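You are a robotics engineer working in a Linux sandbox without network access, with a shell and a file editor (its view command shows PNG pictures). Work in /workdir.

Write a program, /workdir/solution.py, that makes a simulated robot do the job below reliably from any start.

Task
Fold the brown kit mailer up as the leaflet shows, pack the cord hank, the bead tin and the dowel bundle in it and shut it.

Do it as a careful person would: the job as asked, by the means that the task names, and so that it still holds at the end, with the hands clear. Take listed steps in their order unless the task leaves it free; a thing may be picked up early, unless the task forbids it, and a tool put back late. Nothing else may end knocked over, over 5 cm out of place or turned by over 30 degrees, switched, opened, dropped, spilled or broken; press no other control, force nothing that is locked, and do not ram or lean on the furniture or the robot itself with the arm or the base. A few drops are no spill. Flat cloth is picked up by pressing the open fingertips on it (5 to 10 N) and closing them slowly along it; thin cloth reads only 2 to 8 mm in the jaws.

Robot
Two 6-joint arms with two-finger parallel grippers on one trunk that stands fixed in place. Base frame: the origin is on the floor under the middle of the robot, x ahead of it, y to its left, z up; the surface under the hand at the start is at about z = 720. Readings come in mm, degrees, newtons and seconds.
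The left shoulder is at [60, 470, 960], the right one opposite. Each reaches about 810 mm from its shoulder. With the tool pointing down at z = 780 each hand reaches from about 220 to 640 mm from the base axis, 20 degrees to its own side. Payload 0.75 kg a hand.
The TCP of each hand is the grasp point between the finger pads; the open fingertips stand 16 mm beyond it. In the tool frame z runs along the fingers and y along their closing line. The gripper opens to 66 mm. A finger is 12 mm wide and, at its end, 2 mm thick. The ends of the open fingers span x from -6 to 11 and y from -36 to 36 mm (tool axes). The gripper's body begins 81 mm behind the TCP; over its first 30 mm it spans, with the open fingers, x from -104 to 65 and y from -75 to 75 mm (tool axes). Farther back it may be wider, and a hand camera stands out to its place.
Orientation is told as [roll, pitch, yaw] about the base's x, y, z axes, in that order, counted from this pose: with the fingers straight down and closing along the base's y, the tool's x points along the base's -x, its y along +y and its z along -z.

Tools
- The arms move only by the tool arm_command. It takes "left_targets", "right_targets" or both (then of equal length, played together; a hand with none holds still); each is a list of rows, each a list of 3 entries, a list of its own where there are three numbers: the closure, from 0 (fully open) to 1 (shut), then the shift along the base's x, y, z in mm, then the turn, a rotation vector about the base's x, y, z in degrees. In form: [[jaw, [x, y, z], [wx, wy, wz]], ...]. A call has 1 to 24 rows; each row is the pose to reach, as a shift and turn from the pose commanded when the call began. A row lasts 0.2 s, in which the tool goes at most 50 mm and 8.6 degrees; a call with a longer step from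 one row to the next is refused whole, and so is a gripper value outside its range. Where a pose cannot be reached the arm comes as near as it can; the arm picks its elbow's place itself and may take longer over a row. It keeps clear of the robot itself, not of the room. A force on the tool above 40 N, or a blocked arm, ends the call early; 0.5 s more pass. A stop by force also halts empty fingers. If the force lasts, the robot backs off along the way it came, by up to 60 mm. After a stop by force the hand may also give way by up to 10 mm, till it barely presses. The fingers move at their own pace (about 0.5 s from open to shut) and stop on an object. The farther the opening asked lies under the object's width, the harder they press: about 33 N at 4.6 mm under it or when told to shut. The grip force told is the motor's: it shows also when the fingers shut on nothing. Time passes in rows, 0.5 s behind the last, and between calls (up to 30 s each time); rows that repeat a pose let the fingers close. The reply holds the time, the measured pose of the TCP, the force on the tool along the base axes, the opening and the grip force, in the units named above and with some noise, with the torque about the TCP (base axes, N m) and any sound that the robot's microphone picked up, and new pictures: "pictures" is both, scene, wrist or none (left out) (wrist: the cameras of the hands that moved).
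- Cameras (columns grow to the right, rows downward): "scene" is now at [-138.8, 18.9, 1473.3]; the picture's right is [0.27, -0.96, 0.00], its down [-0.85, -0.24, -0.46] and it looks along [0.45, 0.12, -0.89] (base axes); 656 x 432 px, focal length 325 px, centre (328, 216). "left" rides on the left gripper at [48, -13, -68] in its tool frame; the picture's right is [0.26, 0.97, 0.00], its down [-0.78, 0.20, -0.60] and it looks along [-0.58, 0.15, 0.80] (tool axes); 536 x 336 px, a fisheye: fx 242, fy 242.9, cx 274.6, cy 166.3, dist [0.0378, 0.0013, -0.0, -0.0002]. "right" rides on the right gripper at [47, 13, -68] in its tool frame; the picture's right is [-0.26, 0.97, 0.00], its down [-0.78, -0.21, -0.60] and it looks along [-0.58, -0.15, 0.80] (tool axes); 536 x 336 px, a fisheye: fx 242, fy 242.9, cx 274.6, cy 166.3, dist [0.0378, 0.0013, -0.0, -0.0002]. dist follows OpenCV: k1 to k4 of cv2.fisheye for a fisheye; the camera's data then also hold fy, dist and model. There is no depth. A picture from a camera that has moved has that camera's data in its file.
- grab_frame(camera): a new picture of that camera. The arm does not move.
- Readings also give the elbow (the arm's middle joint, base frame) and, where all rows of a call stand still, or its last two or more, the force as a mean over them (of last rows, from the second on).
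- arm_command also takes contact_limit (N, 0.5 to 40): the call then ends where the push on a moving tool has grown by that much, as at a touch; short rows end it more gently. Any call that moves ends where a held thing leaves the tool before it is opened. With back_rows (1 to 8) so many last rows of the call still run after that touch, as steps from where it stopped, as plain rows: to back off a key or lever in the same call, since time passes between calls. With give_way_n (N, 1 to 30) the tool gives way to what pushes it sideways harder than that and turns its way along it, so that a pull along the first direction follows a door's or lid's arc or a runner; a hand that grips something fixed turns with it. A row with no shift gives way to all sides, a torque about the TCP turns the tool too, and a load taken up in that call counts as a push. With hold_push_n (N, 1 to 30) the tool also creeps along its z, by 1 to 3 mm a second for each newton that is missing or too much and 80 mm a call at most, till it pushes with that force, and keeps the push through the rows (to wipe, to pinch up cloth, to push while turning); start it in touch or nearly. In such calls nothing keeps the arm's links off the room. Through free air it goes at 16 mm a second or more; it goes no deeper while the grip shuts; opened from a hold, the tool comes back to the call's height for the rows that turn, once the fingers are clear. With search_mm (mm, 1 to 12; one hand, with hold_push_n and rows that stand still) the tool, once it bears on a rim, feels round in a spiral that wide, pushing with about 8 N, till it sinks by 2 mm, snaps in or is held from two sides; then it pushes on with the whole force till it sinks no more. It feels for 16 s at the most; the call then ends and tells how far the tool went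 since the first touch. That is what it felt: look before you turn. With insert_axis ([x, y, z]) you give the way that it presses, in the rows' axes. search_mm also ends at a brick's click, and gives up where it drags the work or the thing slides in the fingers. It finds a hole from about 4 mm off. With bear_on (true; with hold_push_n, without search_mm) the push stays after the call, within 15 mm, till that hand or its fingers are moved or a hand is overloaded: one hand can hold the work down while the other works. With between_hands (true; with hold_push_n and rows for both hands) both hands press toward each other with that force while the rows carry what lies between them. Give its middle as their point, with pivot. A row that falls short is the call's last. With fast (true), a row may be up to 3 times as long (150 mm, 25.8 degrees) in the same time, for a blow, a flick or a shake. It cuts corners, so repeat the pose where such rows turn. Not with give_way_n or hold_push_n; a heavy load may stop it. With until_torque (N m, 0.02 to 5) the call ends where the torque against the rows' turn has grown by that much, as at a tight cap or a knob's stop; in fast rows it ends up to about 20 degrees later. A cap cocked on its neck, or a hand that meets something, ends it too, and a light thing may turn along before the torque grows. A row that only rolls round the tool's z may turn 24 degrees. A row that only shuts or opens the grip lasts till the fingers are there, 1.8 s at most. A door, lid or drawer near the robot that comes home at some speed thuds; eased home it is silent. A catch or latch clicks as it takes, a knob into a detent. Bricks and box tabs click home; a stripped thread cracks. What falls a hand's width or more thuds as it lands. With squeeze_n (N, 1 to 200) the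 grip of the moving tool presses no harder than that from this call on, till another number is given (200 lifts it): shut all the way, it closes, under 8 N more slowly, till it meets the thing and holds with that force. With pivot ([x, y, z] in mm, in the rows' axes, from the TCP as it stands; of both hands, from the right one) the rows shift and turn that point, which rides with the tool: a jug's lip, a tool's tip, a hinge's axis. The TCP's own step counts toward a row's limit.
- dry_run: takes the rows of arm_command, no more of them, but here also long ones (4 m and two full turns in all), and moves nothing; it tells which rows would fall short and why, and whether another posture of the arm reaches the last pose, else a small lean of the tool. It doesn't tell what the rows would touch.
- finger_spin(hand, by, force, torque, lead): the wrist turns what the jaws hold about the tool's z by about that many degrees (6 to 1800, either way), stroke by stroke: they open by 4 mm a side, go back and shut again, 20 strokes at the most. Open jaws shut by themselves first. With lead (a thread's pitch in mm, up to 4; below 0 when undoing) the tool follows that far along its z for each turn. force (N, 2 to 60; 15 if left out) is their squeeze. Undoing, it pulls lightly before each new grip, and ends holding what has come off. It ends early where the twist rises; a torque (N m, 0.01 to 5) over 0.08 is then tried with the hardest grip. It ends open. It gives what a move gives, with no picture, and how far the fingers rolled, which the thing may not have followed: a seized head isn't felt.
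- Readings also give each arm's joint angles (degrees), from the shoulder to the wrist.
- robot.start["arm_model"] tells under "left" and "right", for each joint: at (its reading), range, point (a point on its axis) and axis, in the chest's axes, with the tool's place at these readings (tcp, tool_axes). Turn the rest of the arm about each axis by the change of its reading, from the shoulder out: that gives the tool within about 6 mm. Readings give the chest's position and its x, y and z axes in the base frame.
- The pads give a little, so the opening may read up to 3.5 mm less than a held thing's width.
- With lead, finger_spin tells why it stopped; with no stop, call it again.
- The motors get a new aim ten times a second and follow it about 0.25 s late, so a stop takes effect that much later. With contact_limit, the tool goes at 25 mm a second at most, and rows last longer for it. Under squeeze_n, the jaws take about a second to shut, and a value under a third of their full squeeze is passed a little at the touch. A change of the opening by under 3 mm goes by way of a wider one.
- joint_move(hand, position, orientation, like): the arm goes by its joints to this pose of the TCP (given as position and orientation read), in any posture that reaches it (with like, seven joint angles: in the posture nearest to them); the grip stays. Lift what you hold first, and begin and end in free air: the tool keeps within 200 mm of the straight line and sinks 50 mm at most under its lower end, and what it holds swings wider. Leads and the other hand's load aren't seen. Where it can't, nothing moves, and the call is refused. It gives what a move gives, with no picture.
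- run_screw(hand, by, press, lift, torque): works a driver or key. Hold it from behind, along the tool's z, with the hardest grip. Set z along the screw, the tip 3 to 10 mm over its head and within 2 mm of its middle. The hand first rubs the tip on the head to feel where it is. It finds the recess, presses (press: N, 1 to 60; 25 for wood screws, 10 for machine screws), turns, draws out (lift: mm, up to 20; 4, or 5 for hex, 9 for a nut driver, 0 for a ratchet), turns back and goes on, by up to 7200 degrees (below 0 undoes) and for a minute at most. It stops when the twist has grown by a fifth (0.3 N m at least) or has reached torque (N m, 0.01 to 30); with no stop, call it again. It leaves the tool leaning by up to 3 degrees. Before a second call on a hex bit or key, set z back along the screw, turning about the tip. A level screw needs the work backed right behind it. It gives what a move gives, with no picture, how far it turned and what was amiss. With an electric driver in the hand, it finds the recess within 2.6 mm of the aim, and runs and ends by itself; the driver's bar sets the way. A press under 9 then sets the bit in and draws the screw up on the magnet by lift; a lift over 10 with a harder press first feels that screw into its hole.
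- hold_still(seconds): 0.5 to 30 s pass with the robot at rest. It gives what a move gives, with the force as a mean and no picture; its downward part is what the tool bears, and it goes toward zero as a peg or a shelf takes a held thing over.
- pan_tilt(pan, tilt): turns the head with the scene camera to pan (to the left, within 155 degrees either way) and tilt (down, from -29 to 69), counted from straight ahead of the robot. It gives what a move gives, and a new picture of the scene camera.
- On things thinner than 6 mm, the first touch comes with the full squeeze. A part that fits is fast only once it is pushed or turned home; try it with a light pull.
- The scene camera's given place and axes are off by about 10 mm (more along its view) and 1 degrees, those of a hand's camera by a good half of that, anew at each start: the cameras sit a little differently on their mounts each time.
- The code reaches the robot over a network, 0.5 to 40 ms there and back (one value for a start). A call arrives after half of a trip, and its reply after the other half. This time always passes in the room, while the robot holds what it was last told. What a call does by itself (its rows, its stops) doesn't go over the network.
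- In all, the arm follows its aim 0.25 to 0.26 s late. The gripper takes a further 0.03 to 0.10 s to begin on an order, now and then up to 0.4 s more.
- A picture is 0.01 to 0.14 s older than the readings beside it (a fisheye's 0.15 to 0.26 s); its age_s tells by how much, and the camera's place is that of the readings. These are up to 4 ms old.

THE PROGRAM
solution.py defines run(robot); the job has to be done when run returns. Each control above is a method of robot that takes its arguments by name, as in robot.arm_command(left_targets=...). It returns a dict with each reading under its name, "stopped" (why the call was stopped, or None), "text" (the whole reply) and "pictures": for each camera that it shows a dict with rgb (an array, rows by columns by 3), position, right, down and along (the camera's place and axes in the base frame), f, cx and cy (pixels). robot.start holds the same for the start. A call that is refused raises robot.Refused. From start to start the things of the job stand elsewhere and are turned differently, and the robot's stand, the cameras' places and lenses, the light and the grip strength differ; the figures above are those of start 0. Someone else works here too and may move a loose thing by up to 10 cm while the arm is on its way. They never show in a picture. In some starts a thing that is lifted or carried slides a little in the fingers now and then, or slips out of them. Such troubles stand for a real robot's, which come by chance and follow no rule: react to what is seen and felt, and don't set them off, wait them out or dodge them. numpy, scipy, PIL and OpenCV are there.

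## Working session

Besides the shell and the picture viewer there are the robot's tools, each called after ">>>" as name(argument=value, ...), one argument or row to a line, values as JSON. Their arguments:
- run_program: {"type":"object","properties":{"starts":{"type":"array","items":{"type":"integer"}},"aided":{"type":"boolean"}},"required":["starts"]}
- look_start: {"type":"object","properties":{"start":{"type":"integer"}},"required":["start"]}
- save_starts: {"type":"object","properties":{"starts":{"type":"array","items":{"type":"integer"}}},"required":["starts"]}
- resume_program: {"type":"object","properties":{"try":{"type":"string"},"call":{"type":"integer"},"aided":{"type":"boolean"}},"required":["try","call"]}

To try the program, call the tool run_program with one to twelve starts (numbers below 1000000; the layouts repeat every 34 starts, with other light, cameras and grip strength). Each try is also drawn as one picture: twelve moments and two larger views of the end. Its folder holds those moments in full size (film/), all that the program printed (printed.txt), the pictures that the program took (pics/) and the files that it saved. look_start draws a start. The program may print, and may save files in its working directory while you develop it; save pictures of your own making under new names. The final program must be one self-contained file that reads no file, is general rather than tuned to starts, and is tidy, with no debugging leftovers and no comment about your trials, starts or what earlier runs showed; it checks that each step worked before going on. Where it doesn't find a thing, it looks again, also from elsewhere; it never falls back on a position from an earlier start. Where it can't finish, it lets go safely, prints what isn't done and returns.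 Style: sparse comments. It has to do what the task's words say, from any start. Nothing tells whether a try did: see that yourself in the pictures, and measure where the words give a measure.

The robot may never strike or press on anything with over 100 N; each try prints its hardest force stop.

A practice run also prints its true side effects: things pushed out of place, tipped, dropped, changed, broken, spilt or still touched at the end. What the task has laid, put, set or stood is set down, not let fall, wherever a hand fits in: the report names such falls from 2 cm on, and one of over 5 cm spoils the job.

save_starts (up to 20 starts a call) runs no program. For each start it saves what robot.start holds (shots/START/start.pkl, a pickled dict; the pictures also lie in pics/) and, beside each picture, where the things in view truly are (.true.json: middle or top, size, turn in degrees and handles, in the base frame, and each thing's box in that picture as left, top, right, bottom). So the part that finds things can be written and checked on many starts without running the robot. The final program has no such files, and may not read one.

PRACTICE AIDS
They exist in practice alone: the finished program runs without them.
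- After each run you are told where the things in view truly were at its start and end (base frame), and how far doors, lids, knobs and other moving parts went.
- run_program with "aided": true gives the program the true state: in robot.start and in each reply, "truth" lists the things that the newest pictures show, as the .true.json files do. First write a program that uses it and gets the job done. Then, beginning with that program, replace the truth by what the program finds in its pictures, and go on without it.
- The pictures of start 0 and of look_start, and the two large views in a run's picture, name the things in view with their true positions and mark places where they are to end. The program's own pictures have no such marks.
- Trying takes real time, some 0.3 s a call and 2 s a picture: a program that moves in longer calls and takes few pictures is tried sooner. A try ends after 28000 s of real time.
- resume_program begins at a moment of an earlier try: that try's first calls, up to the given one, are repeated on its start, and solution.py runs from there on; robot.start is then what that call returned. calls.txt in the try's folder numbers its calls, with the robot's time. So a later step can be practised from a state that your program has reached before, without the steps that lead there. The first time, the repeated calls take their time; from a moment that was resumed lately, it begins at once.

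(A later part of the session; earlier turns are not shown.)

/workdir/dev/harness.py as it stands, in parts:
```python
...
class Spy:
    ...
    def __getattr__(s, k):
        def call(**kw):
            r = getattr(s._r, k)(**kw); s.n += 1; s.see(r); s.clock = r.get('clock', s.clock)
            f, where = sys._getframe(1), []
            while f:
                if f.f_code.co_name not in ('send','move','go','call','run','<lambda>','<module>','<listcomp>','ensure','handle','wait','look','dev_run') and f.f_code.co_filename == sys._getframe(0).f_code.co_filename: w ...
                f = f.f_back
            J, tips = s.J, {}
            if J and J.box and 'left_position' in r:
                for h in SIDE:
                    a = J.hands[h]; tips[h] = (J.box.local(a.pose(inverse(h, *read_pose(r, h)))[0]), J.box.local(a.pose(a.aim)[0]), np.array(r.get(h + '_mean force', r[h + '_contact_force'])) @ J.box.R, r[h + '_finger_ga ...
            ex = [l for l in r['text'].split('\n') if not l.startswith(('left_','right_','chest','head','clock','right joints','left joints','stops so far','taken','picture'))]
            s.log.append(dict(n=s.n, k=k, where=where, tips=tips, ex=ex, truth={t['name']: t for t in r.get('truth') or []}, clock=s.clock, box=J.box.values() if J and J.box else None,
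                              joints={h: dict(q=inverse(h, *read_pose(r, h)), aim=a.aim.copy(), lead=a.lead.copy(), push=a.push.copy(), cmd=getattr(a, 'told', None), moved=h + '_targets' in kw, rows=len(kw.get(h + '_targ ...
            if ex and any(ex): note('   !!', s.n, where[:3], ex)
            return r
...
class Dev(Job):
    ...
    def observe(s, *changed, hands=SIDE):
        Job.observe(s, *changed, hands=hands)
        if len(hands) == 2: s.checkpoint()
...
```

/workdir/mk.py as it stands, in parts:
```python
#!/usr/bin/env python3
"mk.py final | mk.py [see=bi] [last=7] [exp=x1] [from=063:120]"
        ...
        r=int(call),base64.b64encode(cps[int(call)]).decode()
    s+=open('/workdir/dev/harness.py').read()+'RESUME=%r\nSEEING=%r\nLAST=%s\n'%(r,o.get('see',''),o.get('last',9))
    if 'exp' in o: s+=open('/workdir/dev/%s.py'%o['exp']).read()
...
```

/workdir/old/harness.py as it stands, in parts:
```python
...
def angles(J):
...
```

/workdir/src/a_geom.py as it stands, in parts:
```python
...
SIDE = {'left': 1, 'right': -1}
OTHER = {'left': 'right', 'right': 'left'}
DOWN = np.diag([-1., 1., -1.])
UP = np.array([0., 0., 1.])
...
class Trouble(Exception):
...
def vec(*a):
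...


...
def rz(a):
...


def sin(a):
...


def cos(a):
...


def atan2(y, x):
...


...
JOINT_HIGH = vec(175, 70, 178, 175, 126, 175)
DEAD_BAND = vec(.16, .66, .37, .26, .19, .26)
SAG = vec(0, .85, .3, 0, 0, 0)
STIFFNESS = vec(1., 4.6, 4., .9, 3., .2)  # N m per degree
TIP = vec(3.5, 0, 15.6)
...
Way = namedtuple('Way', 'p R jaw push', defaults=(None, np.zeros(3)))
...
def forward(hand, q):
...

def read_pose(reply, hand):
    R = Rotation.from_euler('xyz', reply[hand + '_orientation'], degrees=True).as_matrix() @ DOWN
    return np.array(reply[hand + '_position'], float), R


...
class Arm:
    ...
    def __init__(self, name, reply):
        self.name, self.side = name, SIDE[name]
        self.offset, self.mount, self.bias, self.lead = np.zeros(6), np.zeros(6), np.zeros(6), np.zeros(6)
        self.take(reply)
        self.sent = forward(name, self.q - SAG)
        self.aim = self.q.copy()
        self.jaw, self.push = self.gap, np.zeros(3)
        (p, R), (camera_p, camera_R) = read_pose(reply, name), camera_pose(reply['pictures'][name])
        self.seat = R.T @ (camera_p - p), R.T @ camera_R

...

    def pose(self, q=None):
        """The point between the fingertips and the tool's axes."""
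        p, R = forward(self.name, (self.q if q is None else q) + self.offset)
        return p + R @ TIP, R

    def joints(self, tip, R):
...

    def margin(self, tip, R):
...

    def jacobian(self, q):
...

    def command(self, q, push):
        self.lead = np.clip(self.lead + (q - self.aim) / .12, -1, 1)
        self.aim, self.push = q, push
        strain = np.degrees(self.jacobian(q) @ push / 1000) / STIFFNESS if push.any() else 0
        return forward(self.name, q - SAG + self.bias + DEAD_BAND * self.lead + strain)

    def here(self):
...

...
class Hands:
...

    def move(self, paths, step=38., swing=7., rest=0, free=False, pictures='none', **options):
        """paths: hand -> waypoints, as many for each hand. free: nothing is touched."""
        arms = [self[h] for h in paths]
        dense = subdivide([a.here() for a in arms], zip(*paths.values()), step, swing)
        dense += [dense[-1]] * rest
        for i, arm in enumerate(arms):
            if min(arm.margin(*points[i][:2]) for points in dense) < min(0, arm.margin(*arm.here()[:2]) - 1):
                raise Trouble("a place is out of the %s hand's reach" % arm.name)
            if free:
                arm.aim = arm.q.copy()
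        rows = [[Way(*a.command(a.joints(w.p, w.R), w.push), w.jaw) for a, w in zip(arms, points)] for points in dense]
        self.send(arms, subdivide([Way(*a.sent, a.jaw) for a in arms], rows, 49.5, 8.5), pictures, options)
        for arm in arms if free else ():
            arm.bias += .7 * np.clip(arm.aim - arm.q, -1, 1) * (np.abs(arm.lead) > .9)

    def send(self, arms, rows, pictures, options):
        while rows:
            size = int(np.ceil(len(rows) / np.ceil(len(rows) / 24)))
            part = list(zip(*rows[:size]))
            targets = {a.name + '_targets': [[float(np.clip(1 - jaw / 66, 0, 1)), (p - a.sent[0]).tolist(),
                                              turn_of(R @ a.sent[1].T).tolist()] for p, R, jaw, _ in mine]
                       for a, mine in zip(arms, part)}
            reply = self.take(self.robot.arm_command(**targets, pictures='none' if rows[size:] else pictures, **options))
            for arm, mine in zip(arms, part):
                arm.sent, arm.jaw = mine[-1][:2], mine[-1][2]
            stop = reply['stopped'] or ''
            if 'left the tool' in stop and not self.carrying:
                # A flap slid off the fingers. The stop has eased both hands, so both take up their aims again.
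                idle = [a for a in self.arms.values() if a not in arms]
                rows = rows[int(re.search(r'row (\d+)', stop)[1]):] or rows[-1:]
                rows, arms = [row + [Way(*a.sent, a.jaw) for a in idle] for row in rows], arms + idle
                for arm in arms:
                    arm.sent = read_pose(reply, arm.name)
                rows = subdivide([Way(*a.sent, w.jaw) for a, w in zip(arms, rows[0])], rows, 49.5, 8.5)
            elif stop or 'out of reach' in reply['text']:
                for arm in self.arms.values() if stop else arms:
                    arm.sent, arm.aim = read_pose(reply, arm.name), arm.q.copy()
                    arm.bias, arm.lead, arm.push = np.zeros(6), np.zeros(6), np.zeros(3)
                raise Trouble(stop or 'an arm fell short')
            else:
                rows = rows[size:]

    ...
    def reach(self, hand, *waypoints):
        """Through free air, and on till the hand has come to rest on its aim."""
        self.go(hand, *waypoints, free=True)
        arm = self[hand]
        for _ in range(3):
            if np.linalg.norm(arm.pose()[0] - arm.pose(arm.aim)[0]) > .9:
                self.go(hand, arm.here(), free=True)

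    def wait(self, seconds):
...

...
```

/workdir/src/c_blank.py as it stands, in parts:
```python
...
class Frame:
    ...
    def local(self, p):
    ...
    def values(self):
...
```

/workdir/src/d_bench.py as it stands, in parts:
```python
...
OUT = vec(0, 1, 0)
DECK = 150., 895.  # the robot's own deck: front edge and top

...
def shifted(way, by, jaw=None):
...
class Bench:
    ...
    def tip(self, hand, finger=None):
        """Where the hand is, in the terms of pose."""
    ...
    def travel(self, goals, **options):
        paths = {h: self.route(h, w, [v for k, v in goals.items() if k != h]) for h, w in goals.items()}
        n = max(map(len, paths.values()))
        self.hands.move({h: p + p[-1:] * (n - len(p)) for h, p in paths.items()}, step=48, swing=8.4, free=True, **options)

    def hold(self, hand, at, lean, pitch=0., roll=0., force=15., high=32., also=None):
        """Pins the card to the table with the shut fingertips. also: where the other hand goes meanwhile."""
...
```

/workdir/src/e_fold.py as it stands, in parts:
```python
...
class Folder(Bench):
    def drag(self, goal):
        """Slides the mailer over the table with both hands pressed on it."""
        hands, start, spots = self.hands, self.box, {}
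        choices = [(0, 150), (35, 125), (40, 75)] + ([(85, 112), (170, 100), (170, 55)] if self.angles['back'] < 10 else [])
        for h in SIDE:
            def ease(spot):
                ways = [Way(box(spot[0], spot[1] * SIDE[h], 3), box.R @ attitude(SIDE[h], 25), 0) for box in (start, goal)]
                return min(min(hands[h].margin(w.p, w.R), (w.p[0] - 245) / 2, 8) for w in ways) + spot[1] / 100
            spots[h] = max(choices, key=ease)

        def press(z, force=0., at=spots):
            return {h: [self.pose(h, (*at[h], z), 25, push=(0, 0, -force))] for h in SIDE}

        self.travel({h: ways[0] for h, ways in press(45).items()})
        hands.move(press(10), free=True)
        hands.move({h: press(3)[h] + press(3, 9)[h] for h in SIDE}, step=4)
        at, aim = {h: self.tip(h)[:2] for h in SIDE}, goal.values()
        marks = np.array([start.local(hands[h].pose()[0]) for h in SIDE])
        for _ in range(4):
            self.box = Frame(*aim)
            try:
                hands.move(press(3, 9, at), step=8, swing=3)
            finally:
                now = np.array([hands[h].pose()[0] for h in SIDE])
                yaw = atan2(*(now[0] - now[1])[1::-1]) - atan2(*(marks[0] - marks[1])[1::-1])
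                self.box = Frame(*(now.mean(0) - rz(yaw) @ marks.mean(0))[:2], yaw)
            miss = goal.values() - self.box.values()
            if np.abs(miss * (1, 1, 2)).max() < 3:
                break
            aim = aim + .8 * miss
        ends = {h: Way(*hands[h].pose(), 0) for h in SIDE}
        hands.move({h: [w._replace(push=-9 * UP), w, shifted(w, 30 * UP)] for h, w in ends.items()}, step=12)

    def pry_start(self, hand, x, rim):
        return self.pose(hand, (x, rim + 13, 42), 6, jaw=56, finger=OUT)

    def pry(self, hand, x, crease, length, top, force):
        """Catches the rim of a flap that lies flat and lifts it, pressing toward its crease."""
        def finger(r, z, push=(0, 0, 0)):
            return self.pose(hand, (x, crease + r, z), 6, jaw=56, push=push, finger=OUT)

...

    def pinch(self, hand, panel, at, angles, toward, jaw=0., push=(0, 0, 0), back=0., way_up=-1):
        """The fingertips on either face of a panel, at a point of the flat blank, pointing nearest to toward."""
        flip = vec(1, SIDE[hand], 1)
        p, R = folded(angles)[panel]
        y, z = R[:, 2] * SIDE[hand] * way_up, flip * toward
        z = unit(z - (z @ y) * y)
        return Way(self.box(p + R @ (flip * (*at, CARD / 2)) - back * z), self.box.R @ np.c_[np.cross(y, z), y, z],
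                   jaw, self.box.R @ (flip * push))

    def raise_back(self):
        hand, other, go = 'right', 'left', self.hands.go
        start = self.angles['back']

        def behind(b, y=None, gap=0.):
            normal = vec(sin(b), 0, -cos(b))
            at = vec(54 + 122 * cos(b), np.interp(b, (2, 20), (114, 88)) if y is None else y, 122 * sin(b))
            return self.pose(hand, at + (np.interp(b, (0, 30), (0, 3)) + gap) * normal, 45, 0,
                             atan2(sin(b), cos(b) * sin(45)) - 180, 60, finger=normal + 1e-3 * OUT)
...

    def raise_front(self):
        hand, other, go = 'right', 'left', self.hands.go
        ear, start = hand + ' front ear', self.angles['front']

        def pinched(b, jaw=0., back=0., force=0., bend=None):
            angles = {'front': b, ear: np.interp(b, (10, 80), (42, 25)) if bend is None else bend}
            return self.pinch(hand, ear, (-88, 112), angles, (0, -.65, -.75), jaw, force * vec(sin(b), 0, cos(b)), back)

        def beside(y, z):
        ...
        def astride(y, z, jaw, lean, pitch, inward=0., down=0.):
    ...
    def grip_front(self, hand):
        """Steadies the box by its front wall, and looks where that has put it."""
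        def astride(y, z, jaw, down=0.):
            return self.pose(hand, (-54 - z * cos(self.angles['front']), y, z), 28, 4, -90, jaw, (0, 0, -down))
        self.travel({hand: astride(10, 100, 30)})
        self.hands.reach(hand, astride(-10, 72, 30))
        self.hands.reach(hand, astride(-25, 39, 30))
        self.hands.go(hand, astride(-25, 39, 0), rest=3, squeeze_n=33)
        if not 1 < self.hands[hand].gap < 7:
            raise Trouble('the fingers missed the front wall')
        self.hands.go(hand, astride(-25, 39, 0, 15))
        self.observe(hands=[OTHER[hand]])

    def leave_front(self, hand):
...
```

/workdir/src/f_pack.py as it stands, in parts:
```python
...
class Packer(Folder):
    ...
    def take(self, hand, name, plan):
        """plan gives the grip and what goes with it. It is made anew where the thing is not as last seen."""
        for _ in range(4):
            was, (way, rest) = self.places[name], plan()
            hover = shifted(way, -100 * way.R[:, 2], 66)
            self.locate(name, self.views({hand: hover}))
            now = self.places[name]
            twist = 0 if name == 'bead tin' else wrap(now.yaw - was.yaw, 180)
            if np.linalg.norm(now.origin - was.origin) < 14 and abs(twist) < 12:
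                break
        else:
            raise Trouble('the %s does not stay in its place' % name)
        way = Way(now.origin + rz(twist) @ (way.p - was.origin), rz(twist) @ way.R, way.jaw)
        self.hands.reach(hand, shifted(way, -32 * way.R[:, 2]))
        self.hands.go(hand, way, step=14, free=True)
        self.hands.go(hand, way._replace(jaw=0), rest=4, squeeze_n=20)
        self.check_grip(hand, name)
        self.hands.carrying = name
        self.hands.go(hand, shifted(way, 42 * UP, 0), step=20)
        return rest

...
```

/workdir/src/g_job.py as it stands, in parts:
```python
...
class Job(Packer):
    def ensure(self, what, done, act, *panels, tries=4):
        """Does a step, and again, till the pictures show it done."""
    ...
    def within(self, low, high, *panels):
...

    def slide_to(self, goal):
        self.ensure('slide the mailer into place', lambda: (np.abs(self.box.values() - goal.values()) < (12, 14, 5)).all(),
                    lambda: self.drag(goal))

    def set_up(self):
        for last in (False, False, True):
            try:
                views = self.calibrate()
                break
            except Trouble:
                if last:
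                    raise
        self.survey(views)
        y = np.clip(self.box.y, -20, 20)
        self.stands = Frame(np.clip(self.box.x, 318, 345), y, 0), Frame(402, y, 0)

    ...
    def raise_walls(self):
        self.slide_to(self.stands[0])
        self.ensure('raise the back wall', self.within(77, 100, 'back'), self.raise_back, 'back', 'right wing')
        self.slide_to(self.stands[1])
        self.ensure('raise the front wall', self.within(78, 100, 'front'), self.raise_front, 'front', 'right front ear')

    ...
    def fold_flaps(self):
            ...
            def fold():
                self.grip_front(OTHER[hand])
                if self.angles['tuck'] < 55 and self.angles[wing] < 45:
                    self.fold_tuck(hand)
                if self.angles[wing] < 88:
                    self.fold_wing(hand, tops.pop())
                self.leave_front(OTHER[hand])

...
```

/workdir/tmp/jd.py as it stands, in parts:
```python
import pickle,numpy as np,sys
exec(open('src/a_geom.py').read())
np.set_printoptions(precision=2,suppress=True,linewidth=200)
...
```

```bash
cd /workdir; cp -r src old/src2; python3 - <<'E'
import re
def sub(f,a,b):
    s=open(f).read(); assert s.count(a)==1,(f,a,s.count(a)); open(f,'w').write(s.replace(a,b))
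f='src/a_geom.py'
sub(f,"""DEAD_BAND = vec(.16, .66, .37, .26, .19, .26)
SAG = vec(0, .85, .3, 0, 0, 0)
""","")
sub(f,"""def read_pose(""","""def slack(q):
    \"\"\"How far the joints sag under the arm's weight, and how far friction holds them back.\"\"\"
    elbow = sin(q[1] + q[2])
    load = .6 * sin(q[1] + 11) + .4 * elbow
    return vec(0, 1.55 * load, .15 + .23 * elbow, 0, 0, 0), vec(.12, .24 + .78 * load, .28 + .13 * elbow, .17, .16, .2)


def read_pose(""")
sub(f,"""        self.offset, self.mount, self.bias, self.lead = np.zeros(6), np.zeros(6), np.zeros(6), np.zeros(6)
        self.take(reply)
        self.sent = forward(name, self.q - SAG)
        self.aim = self.q.copy()
        self.jaw, self.push = self.gap, np.zeros(3)
""","""        self.offset, self.mount = np.zeros(6), np.zeros(6)
        self.take(reply)
        self.start_from(forward(name, self.q - slack(self.q)[0]))
        self.jaw = self.gap
""")
sub(f,"""    def pose(self, q=None):""","""    def start_from(self, commanded):
        self.sent, self.aim, self.strained = commanded, self.q.copy(), self.q.copy()
        self.lead, self.drift, self.push = np.zeros(6), np.zeros(3), np.zeros(3)

    def pose(self, q=None):""")
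sub(f,"""        self.lead = np.clip(self.lead + (q - self.aim) / .12, -1, 1)
        self.aim, self.push = q, push
        strain = np.degrees(self.jacobian(q) @ push / 1000) / STIFFNESS if push.any() else 0
        return forward(self.name, q - SAG + self.bias + DEAD_BAND * self.lead + strain)
""","""        strained = q + (np.degrees(self.jacobian(q) @ push / 1000) / STIFFNESS if push.any() else 0)
        self.lead = np.clip(self.lead + (strained - self.strained) / .12, -1, 1)
        self.aim, self.strained, self.push = q, strained, push
        sag, friction = slack(q)
        p, R = forward(self.name, strained - sag + friction * self.lead)
        return p + self.drift, R

    def miss(self):
        return self.pose(self.aim)[0] - self.pose()[0]
""")
sub(f,"""        for i, arm in enumerate(arms):
            if min(arm.margin(*points[i][:2]) for points in dense) < min(0, arm.margin(*arm.here()[:2]) - 1):
                raise Trouble("a place is out of the %s hand's reach" % arm.name)
            if free:
                arm.aim = arm.q.copy()
""","""        for i, arm in enumerate(arms):
            if min(arm.margin(*points[i][:2]) for points in dense) < min(0, arm.margin(*arm.here()[:2]) - 1):
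                raise Trouble("a place is out of the %s hand's reach" % arm.name)
""")
sub(f,"""            arm.bias += .7 * np.clip(arm.aim - arm.q, -1, 1) * (np.abs(arm.lead) > .9)
""","""            arm.drift = arm.drift + free * np.clip(arm.miss(), -5, 5)
""")
sub(f,"""rest=0, free=False, pictures""","""rest=0, free=0., pictures""")
sub(f,"""free: nothing is touched.""","""free: nothing is touched; this share of the miss is learnt.""")
sub(f,"""                    arm.sent, arm.aim = read_pose(reply, arm.name), arm.q.copy()
                    arm.bias, arm.lead, arm.push = np.zeros(6), np.zeros(6), np.zeros(3)
""","""                    arm.start_from(read_pose(reply, arm.name))
""")
sub(f,"""        self.go(hand, *waypoints, free=True)
        arm = self[hand]
        for _ in range(3):
            if np.linalg.norm(arm.pose()[0] - arm.pose(arm.aim)[0]) > .9:
                self.go(hand, arm.here(), free=True)
""","""        self.go(hand, *waypoints, step=25, free=.7)
        arm = self[hand]
        for _ in range(2):
            if np.linalg.norm(arm.miss()) > 2.5:
                arm.strained = arm.joints(arm.pose()[0], arm.here().R)
                self.go(hand, arm.here(), free=.4)
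""")
for f in ('src/d_bench.py','src/e_fold.py','src/f_pack.py'):
    s=open(f).read().replace('swing=8.4, free=True','swing=8.4, free=.3').replace('free=True','free=.6'); open(f,'w').write(s)
f='src/d_bench.py'
sub(f,"DECK = 150., 895.","DECK = 168., 880.")
f='src/e_fold.py'
s=open(f).read()
a=s.index("    def drag("); b=s.index("    def pinch(")
s=s[:a]+'''    def drag(self, goal):
        """Slides the mailer over the table with both hands pressed on it. Leaning fingers would jam."""
        hands, start, spots = self.hands, self.box, {}
        choices = [(0, 165), (30, 135)] + ([(85, 112), (170, 105)] if self.angles['back'] < 10 else [])
        for h in SIDE:
            def ease(spot):
                ways = [Way(box(spot[0], spot[1] * SIDE[h], 3), box.R @ DOWN, 0) for box in (start, goal)]
                return min(min(hands[h].margin(w.p, w.R), (w.p[0] - 255) / 2, 8) for w in ways) + spot[1] / 100
            spots[h] = max(choices if self.angles['back'] < 10 else [(-15, 180)], key=ease)

        def press(z, force=0., at=spots):
            return {h: [self.pose(h, (*at[h], z), push=(0, 0, -force))] for h in SIDE}

        self.travel({h: ways[0] for h, ways in press(45).items()})
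        hands.move(press(10), free=.6)
        hands.move({h: press(3)[h] + press(3, 7)[h] for h in SIDE}, step=4)
        at, aim = {h: self.tip(h)[:2] for h in SIDE}, goal.values()
        marks = np.array([start.local(hands[h].pose()[0]) for h in SIDE])
        for _ in range(3):
            self.box = Frame(*aim)
            try:
                hands.move(press(3, 7, at), step=8, swing=3)
            finally:
                now = np.array([hands[h].pose()[0] for h in SIDE])
                yaw = atan2(*(now[0] - now[1])[1::-1]) - atan2(*(marks[0] - marks[1])[1::-1])
                self.box = Frame(*(now.mean(0) - rz(yaw) @ marks.mean(0))[:2], yaw)
            miss = goal.values() - self.box.values()
            if np.abs(miss * (1, 1, 2)).max() < 5:
                break
            aim = aim + .8 * miss
        ends = {h: Way(*hands[h].pose(), 0) for h in SIDE}
        hands.move({h: [w._replace(push=-7 * UP), w, shifted(w, 30 * UP)] for h, w in ends.items()}, step=12)

    def carry(self, goal):
        """Slides the box by its front wall."""
        hand = 'left' if self.box.y > 0 else 'right'
        self.grip_front(hand)
        way, swing = self.hands[hand].here(), goal.R @ self.box.R.T
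        self.hands.go(hand, Way(goal(self.box.local(way.p)), swing @ way.R), step=12, swing=3)
        self.box = goal
        self.leave_front(hand)

    def pry_start(self, hand, x, rim):
        return self.pose(hand, (x, rim + 13, 42), 6, jaw=56, finger=OUT)

    def pry(self, hand, x, crease, length, top, force):
        """Catches the rim of a flap that lies flat and lifts it, pressing toward its crease."""
        def finger(r, z, push=(0, 0, 0)):
            return self.pose(hand, (x, crease + r, z), 6, jaw=56, push=push, finger=OUT)

        def where():
            return self.tip(hand, OUT) - (0, crease, 0)

        def arc(a, lift, down=0.):
            # The arm is stiffest along itself, so the push leans that way.
            out, up = OUT * cos(a) + UP * sin(a), UP * cos(a) - OUT * sin(a)
            return finger(radius * cos(a), ground + radius * sin(a), lift * up - force * (out - (.3, 0, 0)) - down * UP)

        self.hands.reach(hand, self.pry_start(hand, x, crease + length), finger(length + 12, 9))
        self.hands.go(hand, finger(length + 12, 0), finger(length + 12, 0, -7 * UP), step=4)
        ground = where()[2]
        if ground > 5:
            raise Trouble('the %s fingertip did not get down to the table' % hand)
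        self.hands.go(hand, finger(length - 8, ground, (0, -3, -4)), step=5)
        x, radius, ground = where()
        self.hands.go(hand, arc(0, 0, 4))
        x, radius, ground = where()
        if abs(radius - length) > 7:
            raise Trouble("the %s hand missed a flap's rim" % hand)
        angle, lift, first = 0., 2., [arc(0, 0)]
        for _ in range(12):
            by = min(18, top + 3 - angle)
            self.hands.go(hand, *first, *[arc(angle + by * f / 3, lift) for f in (1, 2, 3)], step=30)
            _, r, z = where() - ground * UP
            if np.hypot(r, z) < radius - 5 - angle / 4:
                raise Trouble('a flap slid off the %s fingertip' % hand)
            angle, lift, first = atan2(z, r), np.clip(lift + .08 * (angle + by - atan2(z, r)) - .4, 0, 5), []
            if angle > top - 4:
                break
        self.lift(hand, (0, 14, 8))

'''+s[b:]
a=s.index("    def raise_back("); b=s.index("    def raise_front(")
s=s[:a]+'''    def behind_lid(self, hand, b, y=75., gap=3.):
        lean, normal = np.interp(b, (30, 90), (57, 45)), vec(sin(b), 0, -cos(b))
        return self.pose(hand, vec(54 + 120 * cos(b), y, 120 * sin(b)) + gap * normal, lean, 0,
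                         atan2(sin(b), cos(b) * sin(lean)) - 180, 60, finger=normal + 1e-3 * OUT)

    def lift_lid(self):
        """Gets a finger under a wing and brings lid and back wall half up."""
        hand, other, go = 'right', 'left', self.hands.go

        def beside(y, z):
            return self.pose(hand, (174, y, z), 57, 0, -180, 60, finger=OUT)

        if self.angles['right wing'] < 10 and self.angles['back'] < 5:
            self.hold(other, (165, 40), 35, force=15, also=self.pry_start(hand, 174, 132))
            self.pry(hand, 174, 82, 50, 36, 8)
            self.angles['right wing'] = 20
            self.lift(other, (0, 10, 30))
        self.hold(other, (-5, 20), 25, 5, -90, 17, also=beside(152, 45))
        self.hands.reach(hand, beside(148, 16), beside(143, 6))
        go(hand, beside(128, 3), beside(114, 3), step=5)
        go(hand, *[self.behind_lid(hand, b, y, 0) for b, y in ((5, 100), (10, 88), (18, 75), (30, 75), (45, 75), (60, 75), (70, 75))], step=12)
        self.hands.wait(1)
        go(hand, *[self.behind_lid(hand, b) for b in (55, 42, 32)], self.behind_lid(hand, 32, 165, 10), step=20)
        self.angles['back'] = 40
        self.lift(other, (0, 15, 28))

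    def raise_back(self):
        hand, other, start = 'right', 'left', self.angles['back']
        self.hold(other, (-5, 155), 35, 0, -180, 20, also=self.behind_lid(hand, start, 175, 20))
        self.hands.go(hand, self.behind_lid(hand, start, gap=20), free=.4)
        self.hands.go(hand, *[self.behind_lid(hand, b) for b in (*np.arange(start, 150, 15), 156)], step=15)
        self.hands.wait(8)
        self.hands.go(hand, *[self.behind_lid(hand, b) for b in (140, 125, 110, 95, 82)], self.behind_lid(hand, 82, gap=10), step=25)
        self.angles['back'] = 85
        self.hands.go(hand, self.behind_lid(hand, 82, 170, 10))
        self.lift(other, (0, 20, 30))

'''+s[b:]
s=s.replace('''        """Steadies the box by its front wall, and looks where that has put it."""
''','').replace('''        self.hands.go(hand, astride(-25, 39, 0, 15))
        self.observe(hands=[OTHER[hand]])
''','''
    def steady(self, hand):
        """Holds the box down by its front wall, and looks where that has put it."""
        self.grip_front(hand)
        self.hands.go(hand, self.hands[hand].here()._replace(push=-15 * UP))
        self.observe(hands=[OTHER[hand]])
''').replace('''        def astride(y, z, jaw, down=0.):
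            return self.pose(hand, (-54 - z * cos(self.angles['front']), y, z), 28, 4, -90, jaw, (0, 0, -down))''','''        def astride(y, z, jaw):
            return self.pose(hand, (-54 - z * cos(self.angles['front']), y, z), 28, 4, -90, jaw)''')
open(f,'w').write(s)
f='src/g_job.py'
sub(f,"""    def slide_to(self, goal):
        self.ensure('slide the mailer into place', lambda: (np.abs(self.box.values() - goal.values()) < (12, 14, 5)).all(),
                    lambda: self.drag(goal))
""","""    def slide_to(self, goal):
        slide, near = (self.carry, (20, 30, 8)) if self.angles['front'] > 70 else (self.drag, (13, 20, 6))
        self.ensure('slide the mailer into place', lambda: (np.abs(self.box.values() - goal.values()) < near).all(), lambda: slide(goal))
""")
sub(f,"np.clip(self.box.x, 318, 345)","np.clip(self.box.x, 305, 345)")
sub(f,"""        self.slide_to(self.stands[0])
        self.ensure('raise the back wall', self.within(77, 100, 'back'), self.raise_back, 'back', 'right wing')
        self.slide_to(self.stands[1])
""","""        if self.angles['back'] < 25:
            self.slide_to(self.stands[0])
        self.ensure('lift the lid', self.within(25, 100, 'back'), self.lift_lid, 'back', 'right wing', tries=5)
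        self.slide_to(self.stands[1])
        self.ensure('raise the back wall', self.within(77, 100, 'back'), self.raise_back, 'back', 'right wing')
""")
sub(f,"self.grip_front(OTHER[hand])","self.steady(OTHER[hand])")
sub('dev/harness.py',"cmd=getattr(a, 'told', None)","drift=a.drift.copy()")
E
cat dev/dry.py; cat dev/model.py | head -60
```

```text
# offline pass over layouts: ideal arms, no contact; reports reach problems and clearances
import sys,pickle,glob,json,time,traceback
exec(''.join(open(f).read() for f in sorted(glob.glob('/workdir/src/*.py'))))
np.set_printoptions(precision=1,suppress=True,linewidth=200)
class Fake:
    Refused=KeyError
    def __init__(s,st): s.start=st; s.r=dict(st); s.clock=0; s.n=0; s.out=[]; s.stuck={}
    def arm_command(s,**kw):
        J=s.J; f=sys._getframe(1); names=[]
        while f: names.append(f.f_code.co_name); loc=f.f_locals if f.f_code.co_name in('take','put') else locals().get('loc'); f=f.f_back
        for h in SIDE:
            a=J.hands[h]; p,R=forward(h,a.aim); s.r[h+'_position']=p; s.r[h+'_orientation']=Rotation.from_matrix(R@DOWN).as_euler('xyz',degrees=True)
            if h+'_targets' in kw:
                g=66*(1-kw[h+'_targets'][-1][0]); n=len(kw[h+'_targets'])
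                if g<.5: g=SIZES[loc['name']][1] if loc else 8.4 if 'roll_side' in names else 2.8
                s.r[h+'_finger_gap']=g
        s.clock+=.5+.2*n; s.n+=1; who=[x for x in names if x not in('send','move','go','reach','lift','travel','views','hold')][0]
        P=[hand_points(J.hands[h].here()) for h in SIDE]; d=cKDTree(P[0]).query(P[1],distance_upper_bound=40)[0].min()
        if d<18: s.out.append('%s hands %.0f'%(who,d))
        for h,p in zip(SIDE,P):
            d=np.hypot(np.maximum(p[:,0]-150,0),np.maximum(p[:,2]-895,0)).min()
            if d<14: s.out.append('%s %s deck %.0f'%(who,h,d))
        return dict(s.r,stopped=None,text='',pictures={h:None for h in SIDE})
    def hold_still(s,seconds): s.clock+=seconds; return dict(s.r,stopped=None,text='')
class Dry(Job):
    def views(s,goals): s.travel(goals); return []
    def look_down(s): return None
    def fit(s,views,changed): return s.box,s.angles
    def locate(s,name,views): pass
    def route(s,hand,goal,others):
        path=Job.route(s,hand,goal,others); ob=s.obstacles(hand,*others); load=SIZES.get(s.hands.carrying) if s.hands[hand].jaw<1 else None
        r=[s.room([w],ob,15,load) for w in [s.hands[hand].here()]+path]
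        if min(r)<min(7,r[0]-1.5,r[-1]-1.5): s.robot.out.append('route %s %s %.0f (%.0f %.0f)'%(sys._getframe(3).f_code.co_name,hand,min(r),r[0],r[-1]))
        return path
    def pry(s,hand,x,crease,length,top,force):
        s.hands.go(hand,s.pry_start(hand,x,crease+length),*[s.pose(hand,(x,crease+length*cos(a),length*sin(a)),6,jaw=56,finger=OUT) for a in (0,top)])
    def withdraw(s): raise RuntimeError(traceback.format_exc()[-700:])
    def park(s,name,busy):
        was=s.places[name].values(); Job.park(s,name,busy); s.robot.out.append('park %s %s>%s'%(name[:4],np.int32(was),np.int32(s.places[name].values())))
    def put(s,hand,name,way,above):
        Job.put(s,hand,name,way,above)
        if VERB: print('   put',name,s.box.local(way.p),s.box.R.T@way.R[:,2],s.box.R.T@way.R[:,0])
VERB='-v' in sys.argv
for k in [int(a) for a in sys.argv[1:] if a.isdigit()] or range(34):
    st=pickle.load(open(f'/workdir/shots/{k}/start.pkl','rb')); T={}
    for f in glob.glob(f'/workdir/shots/{k}/pics/*.true.json'):
        d=json.load(open(f))
        for t in (d if isinstance(d,list) else d.get('things',d)): T[t['name']]=t
    r=Fake(st); J=r.J=Dry(r); m=T['brown kit mailer']; J.box=Frame(*m['centre'][:2],m['yaw']+90); t0=time.time()
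    J.places={n:Frame(*T[n]['centre'][:2],T[n]['yaw']) for n in SIZES}
    J.clutter=np.array([(327,600,TABLE)]+[(*t['centre'][:2],TABLE) for n,t in T.items() if 'peg' in n])
    J.far=max(580,J.box(np.c_[OUTLINE,OUTLINE[:,0]*0])[:,0].max(),max(footprint(n,p)[:,0].max() for n,p in J.places.items()))
    J.calibrate=lambda:[]; J.survey=lambda v:None
    try:
        J.hands.move({h:[Way(vec(330,330*SIDE[h],950),DOWN,66)] for h in SIDE})
        for what,step in Job.STEPS: step(J)
    except Exception as e: r.out.append('FAIL %s: %s'%(what,e if isinstance(e,(RuntimeError,Trouble)) else traceback.format_exc()[-600:]))
    print(k,'%d calls %.0f s cpu %.0f:'%(r.n,r.clock,time.time()-t0),'; '.join(dict.fromkeys(r.out)),flush=True)
import glob, pickle
exec(''.join(open(f).read() for f in sorted(glob.glob('/workdir/src/*.py'))))
from scipy.spatial import cKDTree, ConvexHull
np.set_printoptions(precision=1, suppress=True, linewidth=200)
def note(*a): print(*a)
def loft(secs):
    "secs: (z,x0,x1,y0,y1)"
    return np.array([(x,y,z) for z,x0,x1,y0,y1 in secs for x in (x0,x1) for y in (y0,y1)],float)
def parts(hand,gap):
    g=gap/2; out={}
    for s,n in ((1,'f+'),(-1,'f-')):
        out[n]=loft([(15.6,-1.2,8.3,s*(g-.4),s*(g+1.1)),(-30,-17,19,s*(g+3.6),s*(g+17.3))])
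        out['r'+n[1]]=loft([(-30,-17,19,s*(g+3.6),s*(g+17.3)),(-55,-24,31,s*(g+4),s*(g+26)),(-81,-24,25,s*(g+4),s*(g+28))])
    c=-13*SIDE[hand]
    out['rail']=loft([(-81,-30,22,-75,75),(-111,-30,22,-75,75)])
    out['house']=loft([(-95,-104,0,-26,26),(-142,-104,0,-26,26)])
    out['cam']=loft([(-64,40,66,c-17,c+17),(-95,20,66,c-17,c+17)])
    out['wrist']=loft([(-111,-36,36,-36,36),(-235,-36,36,-36,36)])
    return out
_c={}
def surface(V,d=4.):
    h=ConvexHull(V); P=[]
    for a,b,c in V[h.simplices]:
        n=int(max(np.linalg.norm(b-a),np.linalg.norm(c-a),np.linalg.norm(c-b))/d)+1
        i,j=np.meshgrid(np.arange(n+1),np.arange(n+1)); k=i+j<=n
        P.append(a+np.outer(i[k]/n,b-a)+np.outer(j[k]/n,c-a))
    P=np.vstack(P); _,u=np.unique(np.round(P/(d*.7)),axis=0,return_index=True)
    return np.vstack([P[u],V])
def cloud(hand,w):
    k=(hand,int(round(w.jaw or 0)))
    if k not in _c: _c[k]={n:surface(V,2.5 if n[0]=='f' else 5.) for n,V in parts(hand,k[1]).items()}
    return {n:w.p+(P-TIP)@w.R.T for n,P in _c[k].items()}
def to_panel(P,name,place):
    p,R=place; L=(P-p)@R; poly=PANELS[name][3][:,:2]
    d=np.full(len(P),1e9); ins=np.ones(len(P),bool); e0,e1=poly[1]-poly[0],poly[2]-poly[1]; sg=np.sign(e0[0]*e1[1]-e0[1]*e1[0])
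    for a,b in zip(poly,np.roll(poly,-1,0)):
        t=b-a; u=np.clip((L[:,:2]-a)@t/(t@t),0,1); d=np.minimum(d,np.linalg.norm(L[:,:2]-a-u[:,None]*t,axis=1))
        ins&=sg*(t[0]*(L[:,1]-a[1])-t[1]*(L[:,0]-a[0]))>=0
    d[ins]=0
    return np.hypot(d,np.maximum(np.abs(L[:,2]-1.4)-1.4,0))
class FakeArm(Arm):
    def __init__(s,n): s.name,s.side,s.offset=n,SIDE[n],np.zeros(6)
class FakeJob(Job):
    def __init__(s,box): s.box=box; s.hands={h:FakeArm(h) for h in SIDE}
def check(J,ways,angles={},lim=10,tag=''):
    "ways: hand->Way (base frame)"
    pl=folded(angles); C={h:cloud(h,w) for h,w in ways.items()}; s=tag
    for h,w in ways.items():
        s+=' |%s m%.0f'%(h[0],J.hands[h].margin(w.p,w.R))
        for n,P in C[h].items():
            L=J.box.local(P)
            if n[0]!='f' and L[:,2].min()<lim+10: s+=' %s/table %.0f'%(n,L[:,2].min())
            deck=np.hypot(np.maximum(P[:,0]-150,0),np.maximum(P[:,2]-895,0)).min()
            if deck<25: s+=' %s/deck %.0f'%(n,deck)
            for k in PANELS:
                if abs(pl[k][1][2,2]-1)<1e-6 and abs(pl[k][0][2])<1e-6: continue
                d=to_panel(L,k,pl[k]).min()
                if d<lim: s+=' %s/%s %.0f'%(n,k.replace('left ','l').replace('right ','r').replace(' ',''),d)
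    if len(C)==2:
        A,B=(np.vstack(list(c.values())) for c in C.values()); s+=' |hh %.0f'%cKDTree(A).query(B)[0].min()
```

```bash
cd /workdir; sed -i "s/spots\[h\] = max(choices if self.angles\['back'\] < 10 else \[(-15, 180)\], key=ease)/spots[h] = max(choices, key=ease)/" src/e_fold.py
sed -i 's/p\[:,0\]-150,0),np.maximum(p\[:,2\]-895,0)/p[:,0]-168,0),np.maximum(p[:,2]-880,0)/; s/if d<14: s.out/if d<8: s.out/' dev/dry.py
(python3 dev/dry.py $(seq 0 2 33) > tmp/d0.txt &  python3 dev/dry.py $(seq 1 2 33) > tmp/d1.txt; wait); cat tmp/d0.txt tmp/d1.txt | sort -n | sed -E 's/park [a-z]+ \[[^]]*\]>\[[^]]*\];? ?/P/g' | cut -c1-260
```

```text
0 243 calls 554 s cpu 7: Proll_side hands 11; roll_side hands 9; roll_side hands 6
1 232 calls 552 s cpu 6: roll_side hands 11; roll_side hands 9; roll_side hands 6
2 255 calls 580 s cpu 7: PProll_side hands 11; roll_side hands 9; roll_side hands 6
3 243 calls 554 s cpu 6: Proll_side hands 11; roll_side hands 9; roll_side hands 6
4 252 calls 573 s cpu 7: PProll_side hands 11; roll_side hands 9; roll_side hands 6
5 238 calls 547 s cpu 6: Proll_side hands 11; roll_side hands 9; roll_side hands 6
6 243 calls 565 s cpu 7: Proll_side hands 11; roll_side hands 9; roll_side hands 6
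7 252 calls 567 s cpu 7: PProll_side hands 11; roll_side hands 9; roll_side hands 6
8 243 calls 561 s cpu 6: Proll_side hands 11; roll_side hands 9; roll_side hands 6
9 244 calls 560 s cpu 7: Proll_side hands 11; roll_side hands 9; roll_side hands 6
10 255 calls 578 s cpu 8: PProll_side hands 11; roll_side hands 9; roll_side hands 6
11 245 calls 566 s cpu 6: Proll_side hands 11; roll_side hands 9; roll_side hands 6
12 243 calls 564 s cpu 7: Proll_side hands 11; roll_side hands 9; roll_side hands 6
13 243 calls 559 s cpu 7: Proll_side hands 11; roll_side hands 9; roll_side hands 6
14 257 calls 575 s cpu 8: PPProll_side hands 11; roll_side hands 9; roll_side hands 6
15 253 calls 587 s cpu 7: PProll_side hands 11; roll_side hands 9; roll_side hands 6
16 252 calls 570 s cpu 7: PProll_side hands 11; roll_side hands 9; roll_side hands 6
17 241 calls 552 s cpu 6: Proll_side hands 11; roll_side hands 9; roll_side hands 6
18 252 calls 567 s cpu 7: PProll_side hands 11; roll_side hands 9; roll_side hands 6
19 243 calls 559 s cpu 6: Proll_side hands 11; roll_side hands 9; roll_side hands 6
20 253 calls 573 s cpu 7: PProll_side hands 11; roll_side hands 9; roll_side hands 6
21 252 calls 568 s cpu 7: PProll_side hands 11; roll_side hands 9; roll_side hands 6
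22 244 calls 558 s cpu 6: Proll_side hands 11; roll_side hands 9; roll_side hands 6
23 246 calls 573 s cpu 6: Proll_side hands 11; roll_side hands 9; roll_side hands 6
24 245 calls 566 s cpu 7: Proll_side hands 11; roll_side hands 9; roll_side hands 6
25 251 calls 570 s cpu 7: PProll_side hands 11; roll_side hands 9; roll_side hands 6
26 245 calls 568 s cpu 6: Proll_side hands 11; roll_side hands 9; roll_side hands 6
27 244 calls 561 s cpu 6: Proll_side hands 11; roll_side hands 9; roll_side hands 6
28 242 calls 552 s cpu 6: Proll_side hands 11; roll_side hands 9; roll_side hands 6
29 263 calls 587 s cpu 8: PPProll_side hands 11; roll_side hands 9; roll_side hands 6
30 243 calls 572 s cpu 6: Proll_side hands 11; roll_side hands 9; roll_side hands 6
31 245 calls 570 s cpu 6: Proll_side hands 11; roll_side hands 9; roll_side hands 6
32 252 calls 570 s cpu 7: PProll_side hands 11; roll_side hands 9; roll_side hands 6
33 244 calls 560 s cpu 6: Proll_side hands 11; roll_side hands 9; roll_side hands 6
```

```bash
cd /workdir; ./mk.py
```

```text
(no output)
```

>>> run_program(
  starts=[15,30],
  aided=true,
)

```text
start 15: the program ran to its end; ended at 317 s after 146 calls; force stops 4, the hardest at 40 N; side effects: none; picture: runs/066_start15/film.png
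truly, at the start (base frame, mm): brown kit mailer middle [263.0, -130.0, 721.0], turned -108.0 degrees; cord hank middle [404.0, 172.0, 730.0], turned -134.0 degrees; brown kit mailer inside top [267.0, -131.0, 723.0], turned -108.0 degrees; bead tin middle [480.0, 22.0, 730.0], turned 38.0 degrees; dowel bundle middle [415.0, -389.0, 728.0], turned 65.0 degrees; brown kit mailer right lid wing middle [390.0, -278.0, 721.0], turned to 0.0 degrees (shut 90.0, open 0.0); brown kit mailer left wall top middle [310.0, 18.0, 721.0], turned to 0.0 degrees (shut 90.0, open 0.0); brown kit mailer left inner wall middle [320.0, 48.0, 721.0], turned to 0.0 degrees (shut 90.0, open 0.0); brown kit mailer left outer wall middle [300.0, -13.0, 721.0], turned to -0.0 degrees (shut 90.0, open 0.0); brown kit mailer tuck flap middle [494.0, -203.0, 721.0], turned to -0.0 degrees (shut 90.0, open 0.0); brown kit mailer left front ear middle [220.0, 3.0, 721.0], turned to -0.0 degrees (shut 90.0, open 0.0); brown kit mailer lid middle [420.0, -179.0, 721.0], turned to -0.0 degrees (shut 90.0, open 0.0); brown kit mailer left back ear middle [375.0, -46.0, 721.0], turned to 0.0 degrees (shut 90.0, open 0.0); brown kit mailer right back ear middle [307.0, -263.0, 721.0], turned to 0.0 degrees (shut 90.0, open 0.0); brown kit mailer front wall middle [184.0, -105.0, 721.0], turned to 0.0 degrees (shut 90.0, open 0.0); brown kit mailer back wall middle [343.0, -155.0, 721.0], turned to -0.0 degrees (shut 90.0, open 0.0)
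truly, at the end (base frame, mm): brown kit mailer middle [397.0, -15.0, 721.0], turned -90.0 degrees; cord hank middle [403.0, 264.0, 730.0], turned -180.0 degrees; brown kit mailer inside top [401.0, -15.0, 723.0], turned -90.0 degrees; bead tin middle [503.0, 197.0, 730.0], turned 38.0 degrees; dowel bundle middle [415.0, -389.0, 728.0], turned 65.0 degrees; brown kit mailer right lid wing middle [453.0, -117.0, 832.0], turned to 17.6 degrees (shut 90.0, open 0.0); brown kit mailer left lid wing middle [460.0, 88.0, 832.0], turned to 0.1 degrees (shut 90.0, open 0.0); brown kit mailer tuck flap middle [459.0, -15.0, 909.0], turned to 0.1 degrees (shut 90.0, open 0.0); brown kit mailer right front ear middle [315.0, -129.0, 722.0], turned to 0.1 degrees (shut 90.0, open 0.0); brown kit mailer left front ear middle [315.0, 98.0, 722.0], turned to 0.7 degrees (shut 90.0, open 0.0); brown kit mailer right wall top middle [396.0, -170.0, 722.0], turned to -0.5 degrees (shut 90.0, open 0.0); brown kit mailer right outer wall middle [396.0, -138.0, 722.0], turned to 0.1 degrees (shut 90.0, open 0.0); brown kit mailer right inner wall middle [396.0, -202.0, 722.0], turned to 0.5 degrees (shut 90.0, open 0.0); brown kit mailer left wall top middle [397.0, 140.0, 722.0], turned to -0.3 degrees (shut 90.0, open 0.0); brown kit mailer left outer wall middle [397.0, 107.0, 722.0], turned to 0.1 degrees (shut 90.0, open 0.0); brown kit mailer right back ear middle [456.0, -129.0, 749.0], turned to -1.2 degrees (shut 90.0, open 0.0)
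truly, parts that move: brown kit mailer right lid wing turns from 90 (shut) to 0 (open) degrees: 0 at the start, 0 to 43.9 on the way, 17.6 at the end; brown kit mailer left wall top turns from 90 (shut) to 0 (open) degrees: 0 at the start, -0.8 to 0.3 on the way, -0.3 at the end; brown kit mailer left inner wall turns from 90 (shut) to 0 (open) degrees: 0 at the start, 0 to 1.2 on the way, 1.2 at the end; brown kit mailer left outer wall turns from 90 (shut) to 0 (open) degrees: -0 at the start, -0.1 to 0.6 on the way, 0.1 at the end; brown kit mailer tuck flap turns from 90 (shut) to 0 (open) degrees: -0 at the start, -0 to 0.1 on the way, 0.1 at the end; brown kit mailer left front ear turns from 90 (shut) to 0 (open) degrees: -0 at the start, -0 to 0.7 on the way, 0.7 at the end; brown kit mailer lid turns from 90 (shut) to 0 (open) degrees: -0 at the start, -0 to 10.9 on the way, 10.5 at the end; brown kit mailer left back ear turns from 90 (shut) to 0 (open) degrees: 0 at the start, -11.5 to 0.1 on the way, -1.2 at the end

start 30: the program ran to its end; ended at 18 s after 6 calls; force stops 0; side effects: none; picture: runs/066_start30/film.png
truly, at the start (base frame, mm): brown kit mailer middle [300.0, 156.0, 721.0], turned -123.0 degrees; cord hank middle [501.0, 425.0, 730.0], turned 30.0 degrees; brown kit mailer inside top [303.0, 154.0, 723.0], turned -123.0 degrees; bead tin middle [509.0, 316.0, 730.0], turned -41.0 degrees; dowel bundle middle [479.0, -193.0, 728.0], turned 166.0 degrees; yellow cord peg middle [327.0, 467.0, 730.0], turned -90.0 degrees; green cord peg middle [492.0, 518.0, 730.0], turned -90.0 degrees; green swag cord middle [422.0, 560.0, 725.0]; brown kit mailer left inner wall middle [402.0, 313.0, 721.0], turned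 to 0.0 degrees (shut 90.0, open 0.0); brown kit mailer left wall top middle [384.0, 286.0, 721.0], turned to 0.0 degrees (shut 90.0, open 0.0); yellow cord peg middle [327.0, 603.0, 730.0], turned -90.0 degrees; brown kit mailer left front ear middle [294.0, 296.0, 721.0], turned to -0.0 degrees (shut 90.0, open 0.0); yellow swag cord middle [239.0, 535.0, 724.0]; brown kit mailer left outer wall middle [367.0, 259.0, 721.0], turned to -0.0 degrees (shut 90.0, open 0.0); green cord peg middle [492.0, 602.0, 730.0], turned -90.0 degrees; brown kit mailer right back ear middle [307.0, 17.0, 721.0], turned to 0.0 degrees (shut 90.0, open 0.0)
truly, at the end (base frame, mm): brown kit mailer middle [300.0, 156.0, 721.0], turned -123.0 degrees; cord hank middle [501.0, 425.0, 730.0], turned 30.0 degrees; brown kit mailer inside top [303.0, 154.0, 723.0], turned -123.0 degrees; bead tin middle [509.0, 316.0, 730.0], turned -41.0 degrees; dowel bundle middle [479.0, -193.0, 728.0], turned 166.0 degrees; brown kit mailer left outer wall middle [367.0, 259.0, 721.0], turned to -0.0 degrees (shut 90.0, open 0.0); brown kit mailer left wall top middle [384.0, 286.0, 721.0], turned to 0.0 degrees (shut 90.0, open 0.0); brown kit mailer left inner wall middle [402.0, 313.0, 721.0], turned to 0.0 degrees (shut 90.0, open 0.0); brown kit mailer right back ear middle [307.0, 17.0, 721.0], turned to 0.0 degrees (shut 90.0, open 0.0); brown kit mailer left front ear middle [294.0, 296.0, 721.0], turned to -0.0 degrees (shut 90.0, open 0.0); brown kit mailer left back ear middle [430.0, 207.0, 721.0], turned to 0.0 degrees (shut 90.0, open 0.0); brown kit mailer right outer wall middle [233.0, 54.0, 721.0], turned to -0.0 degrees (shut 90.0, open 0.0); brown kit mailer right wall top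 middle [216.0, 27.0, 721.0], turned to 0.0 degrees (shut 90.0, open 0.0); brown kit mailer right lid wing middle [382.0, -20.0, 721.0], turned to 0.0 degrees (shut 90.0, open 0.0); brown kit mailer back wall middle [370.0, 111.0, 721.0], turned to -0.0 degrees (shut 90.0, open 0.0); brown kit mailer right inner wall middle [199.0, 0.0, 721.0], turned to 0.0 degrees (shut 90.0, open 0.0)
truly, parts that move: brown kit mailer left inner wall turns from 90 (shut) to 0 (open) degrees: 0 at the start, 0 to 0 on the way, 0 at the end; brown kit mailer left wall top turns from 90 (shut) to 0 (open) degrees: 0 at the start, 0 to 0 on the way, 0 at the end; brown kit mailer left front ear turns from 90 (shut) to 0 (open) degrees: -0 at the start, -0 to -0 on the way, -0 at the end; brown kit mailer left outer wall turns from 90 (shut) to 0 (open) degrees: -0 at the start, -0 to -0 on the way, -0 at the end; brown kit mailer right back ear turns from 90 (shut) to 0 (open) degrees: 0 at the start, 0 to 0 on the way, 0 at the end; brown kit mailer left back ear turns from 90 (shut) to 0 (open) degrees: 0 at the start, 0 to 0 on the way, 0 at the end; brown kit mailer front wall turns from 90 (shut) to 0 (open) degrees: 0 at the start, 0 to 0 on the way, 0 at the end; brown kit mailer back wall turns from 90 (shut) to 0 (open) degrees: -0 at the start, -0 to -0 on the way, -0 at the end
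```

```bash
cd /workdir; cat > dev/o.sh <<'E'
#!/bin/bash
for d in /workdir/runs/$1*; do echo "#### $(basename $d)"; sed -E 's/ +/ /g; s/\(the readings are from after the stop\).*//; s/ unseen: \[\]//; s/, approached as far as the arm can//' $d/out.txt | grep -v '^== ' | cut -c1-${2:-200}; tail -1 $d/out.txt | grep '^== '; done
E
chmod +x dev/o.sh; dev/o.sh 066
```

```text
#### 066_start15
calibrated [ 266.8 -134. -17.9] shift [ 3.8 -4. 0.1]
 15 place cord hank [ 407.8 168. -133.9]
 26 place bead tin [483.8 18. 38.1]
 44 true [306.8 -29. 1.1]
 68 true [306.8 -29. 1.1] B=27 rW=19
 76 true [400.8 -19. 0.1]
 90 true [399.8 -19. 0.1] B=84 Lid=11 rW=19
 !! 99 ['pry:836', 'raise_front:917', 'raise_walls:1323'] ['stopped in row 1 (right hand): the force on the tool passed its limit at 40 N 
PRINT raise the front wall: stopped in row 1 (right hand): the force on the tool passed its limit at 40 N 
104 true [399.8 -19. 0.1] F=0 B=80 rFE=0
 !! 112 ['pry:834', 'raise_front:917', 'raise_walls:1323'] ['stopped in row 4 (right hand): the force on the tool passed its limit at 40 N 
PRINT raise the front wall: stopped in row 4 (right hand): the force on the tool passed its limit at 40 N 
118 true [400.8 -19. 0.1] F=0 rFE=0
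 !! 126 ['pry:834', 'raise_front:917', 'raise_walls:1323'] ['stopped in row 4 (right hand): the force on the tool passed its limit at 40 N 
PRINT raise the front wall: stopped in row 4 (right hand): the force on the tool passed its limit at 40 N 
132 true [400.8 -19. 0.1] F=0 rFE=0
 !! 141 ['pry:834', 'raise_front:917', 'raise_walls:1323'] ['stopped in row 4 (right hand): the force on the tool passed its limit at 40 N 
PRINT raise the front wall: stopped in row 4 (right hand): the force on the tool passed its limit at 40 N 
146 true [400.8 -19. 0.1] F=0 rFE=0
GAVE UP could not raise the front wall
#### 066_start30
 !! 6 ['travel:685', 'views:719', 'calibrate:751'] ["right hand out of reach: row 3 (row 3: the arm would meet the robot's body; short by 1.0 mm and 5.0 degrees)"]
GAVE UP a place is out of the right hand's reach
```

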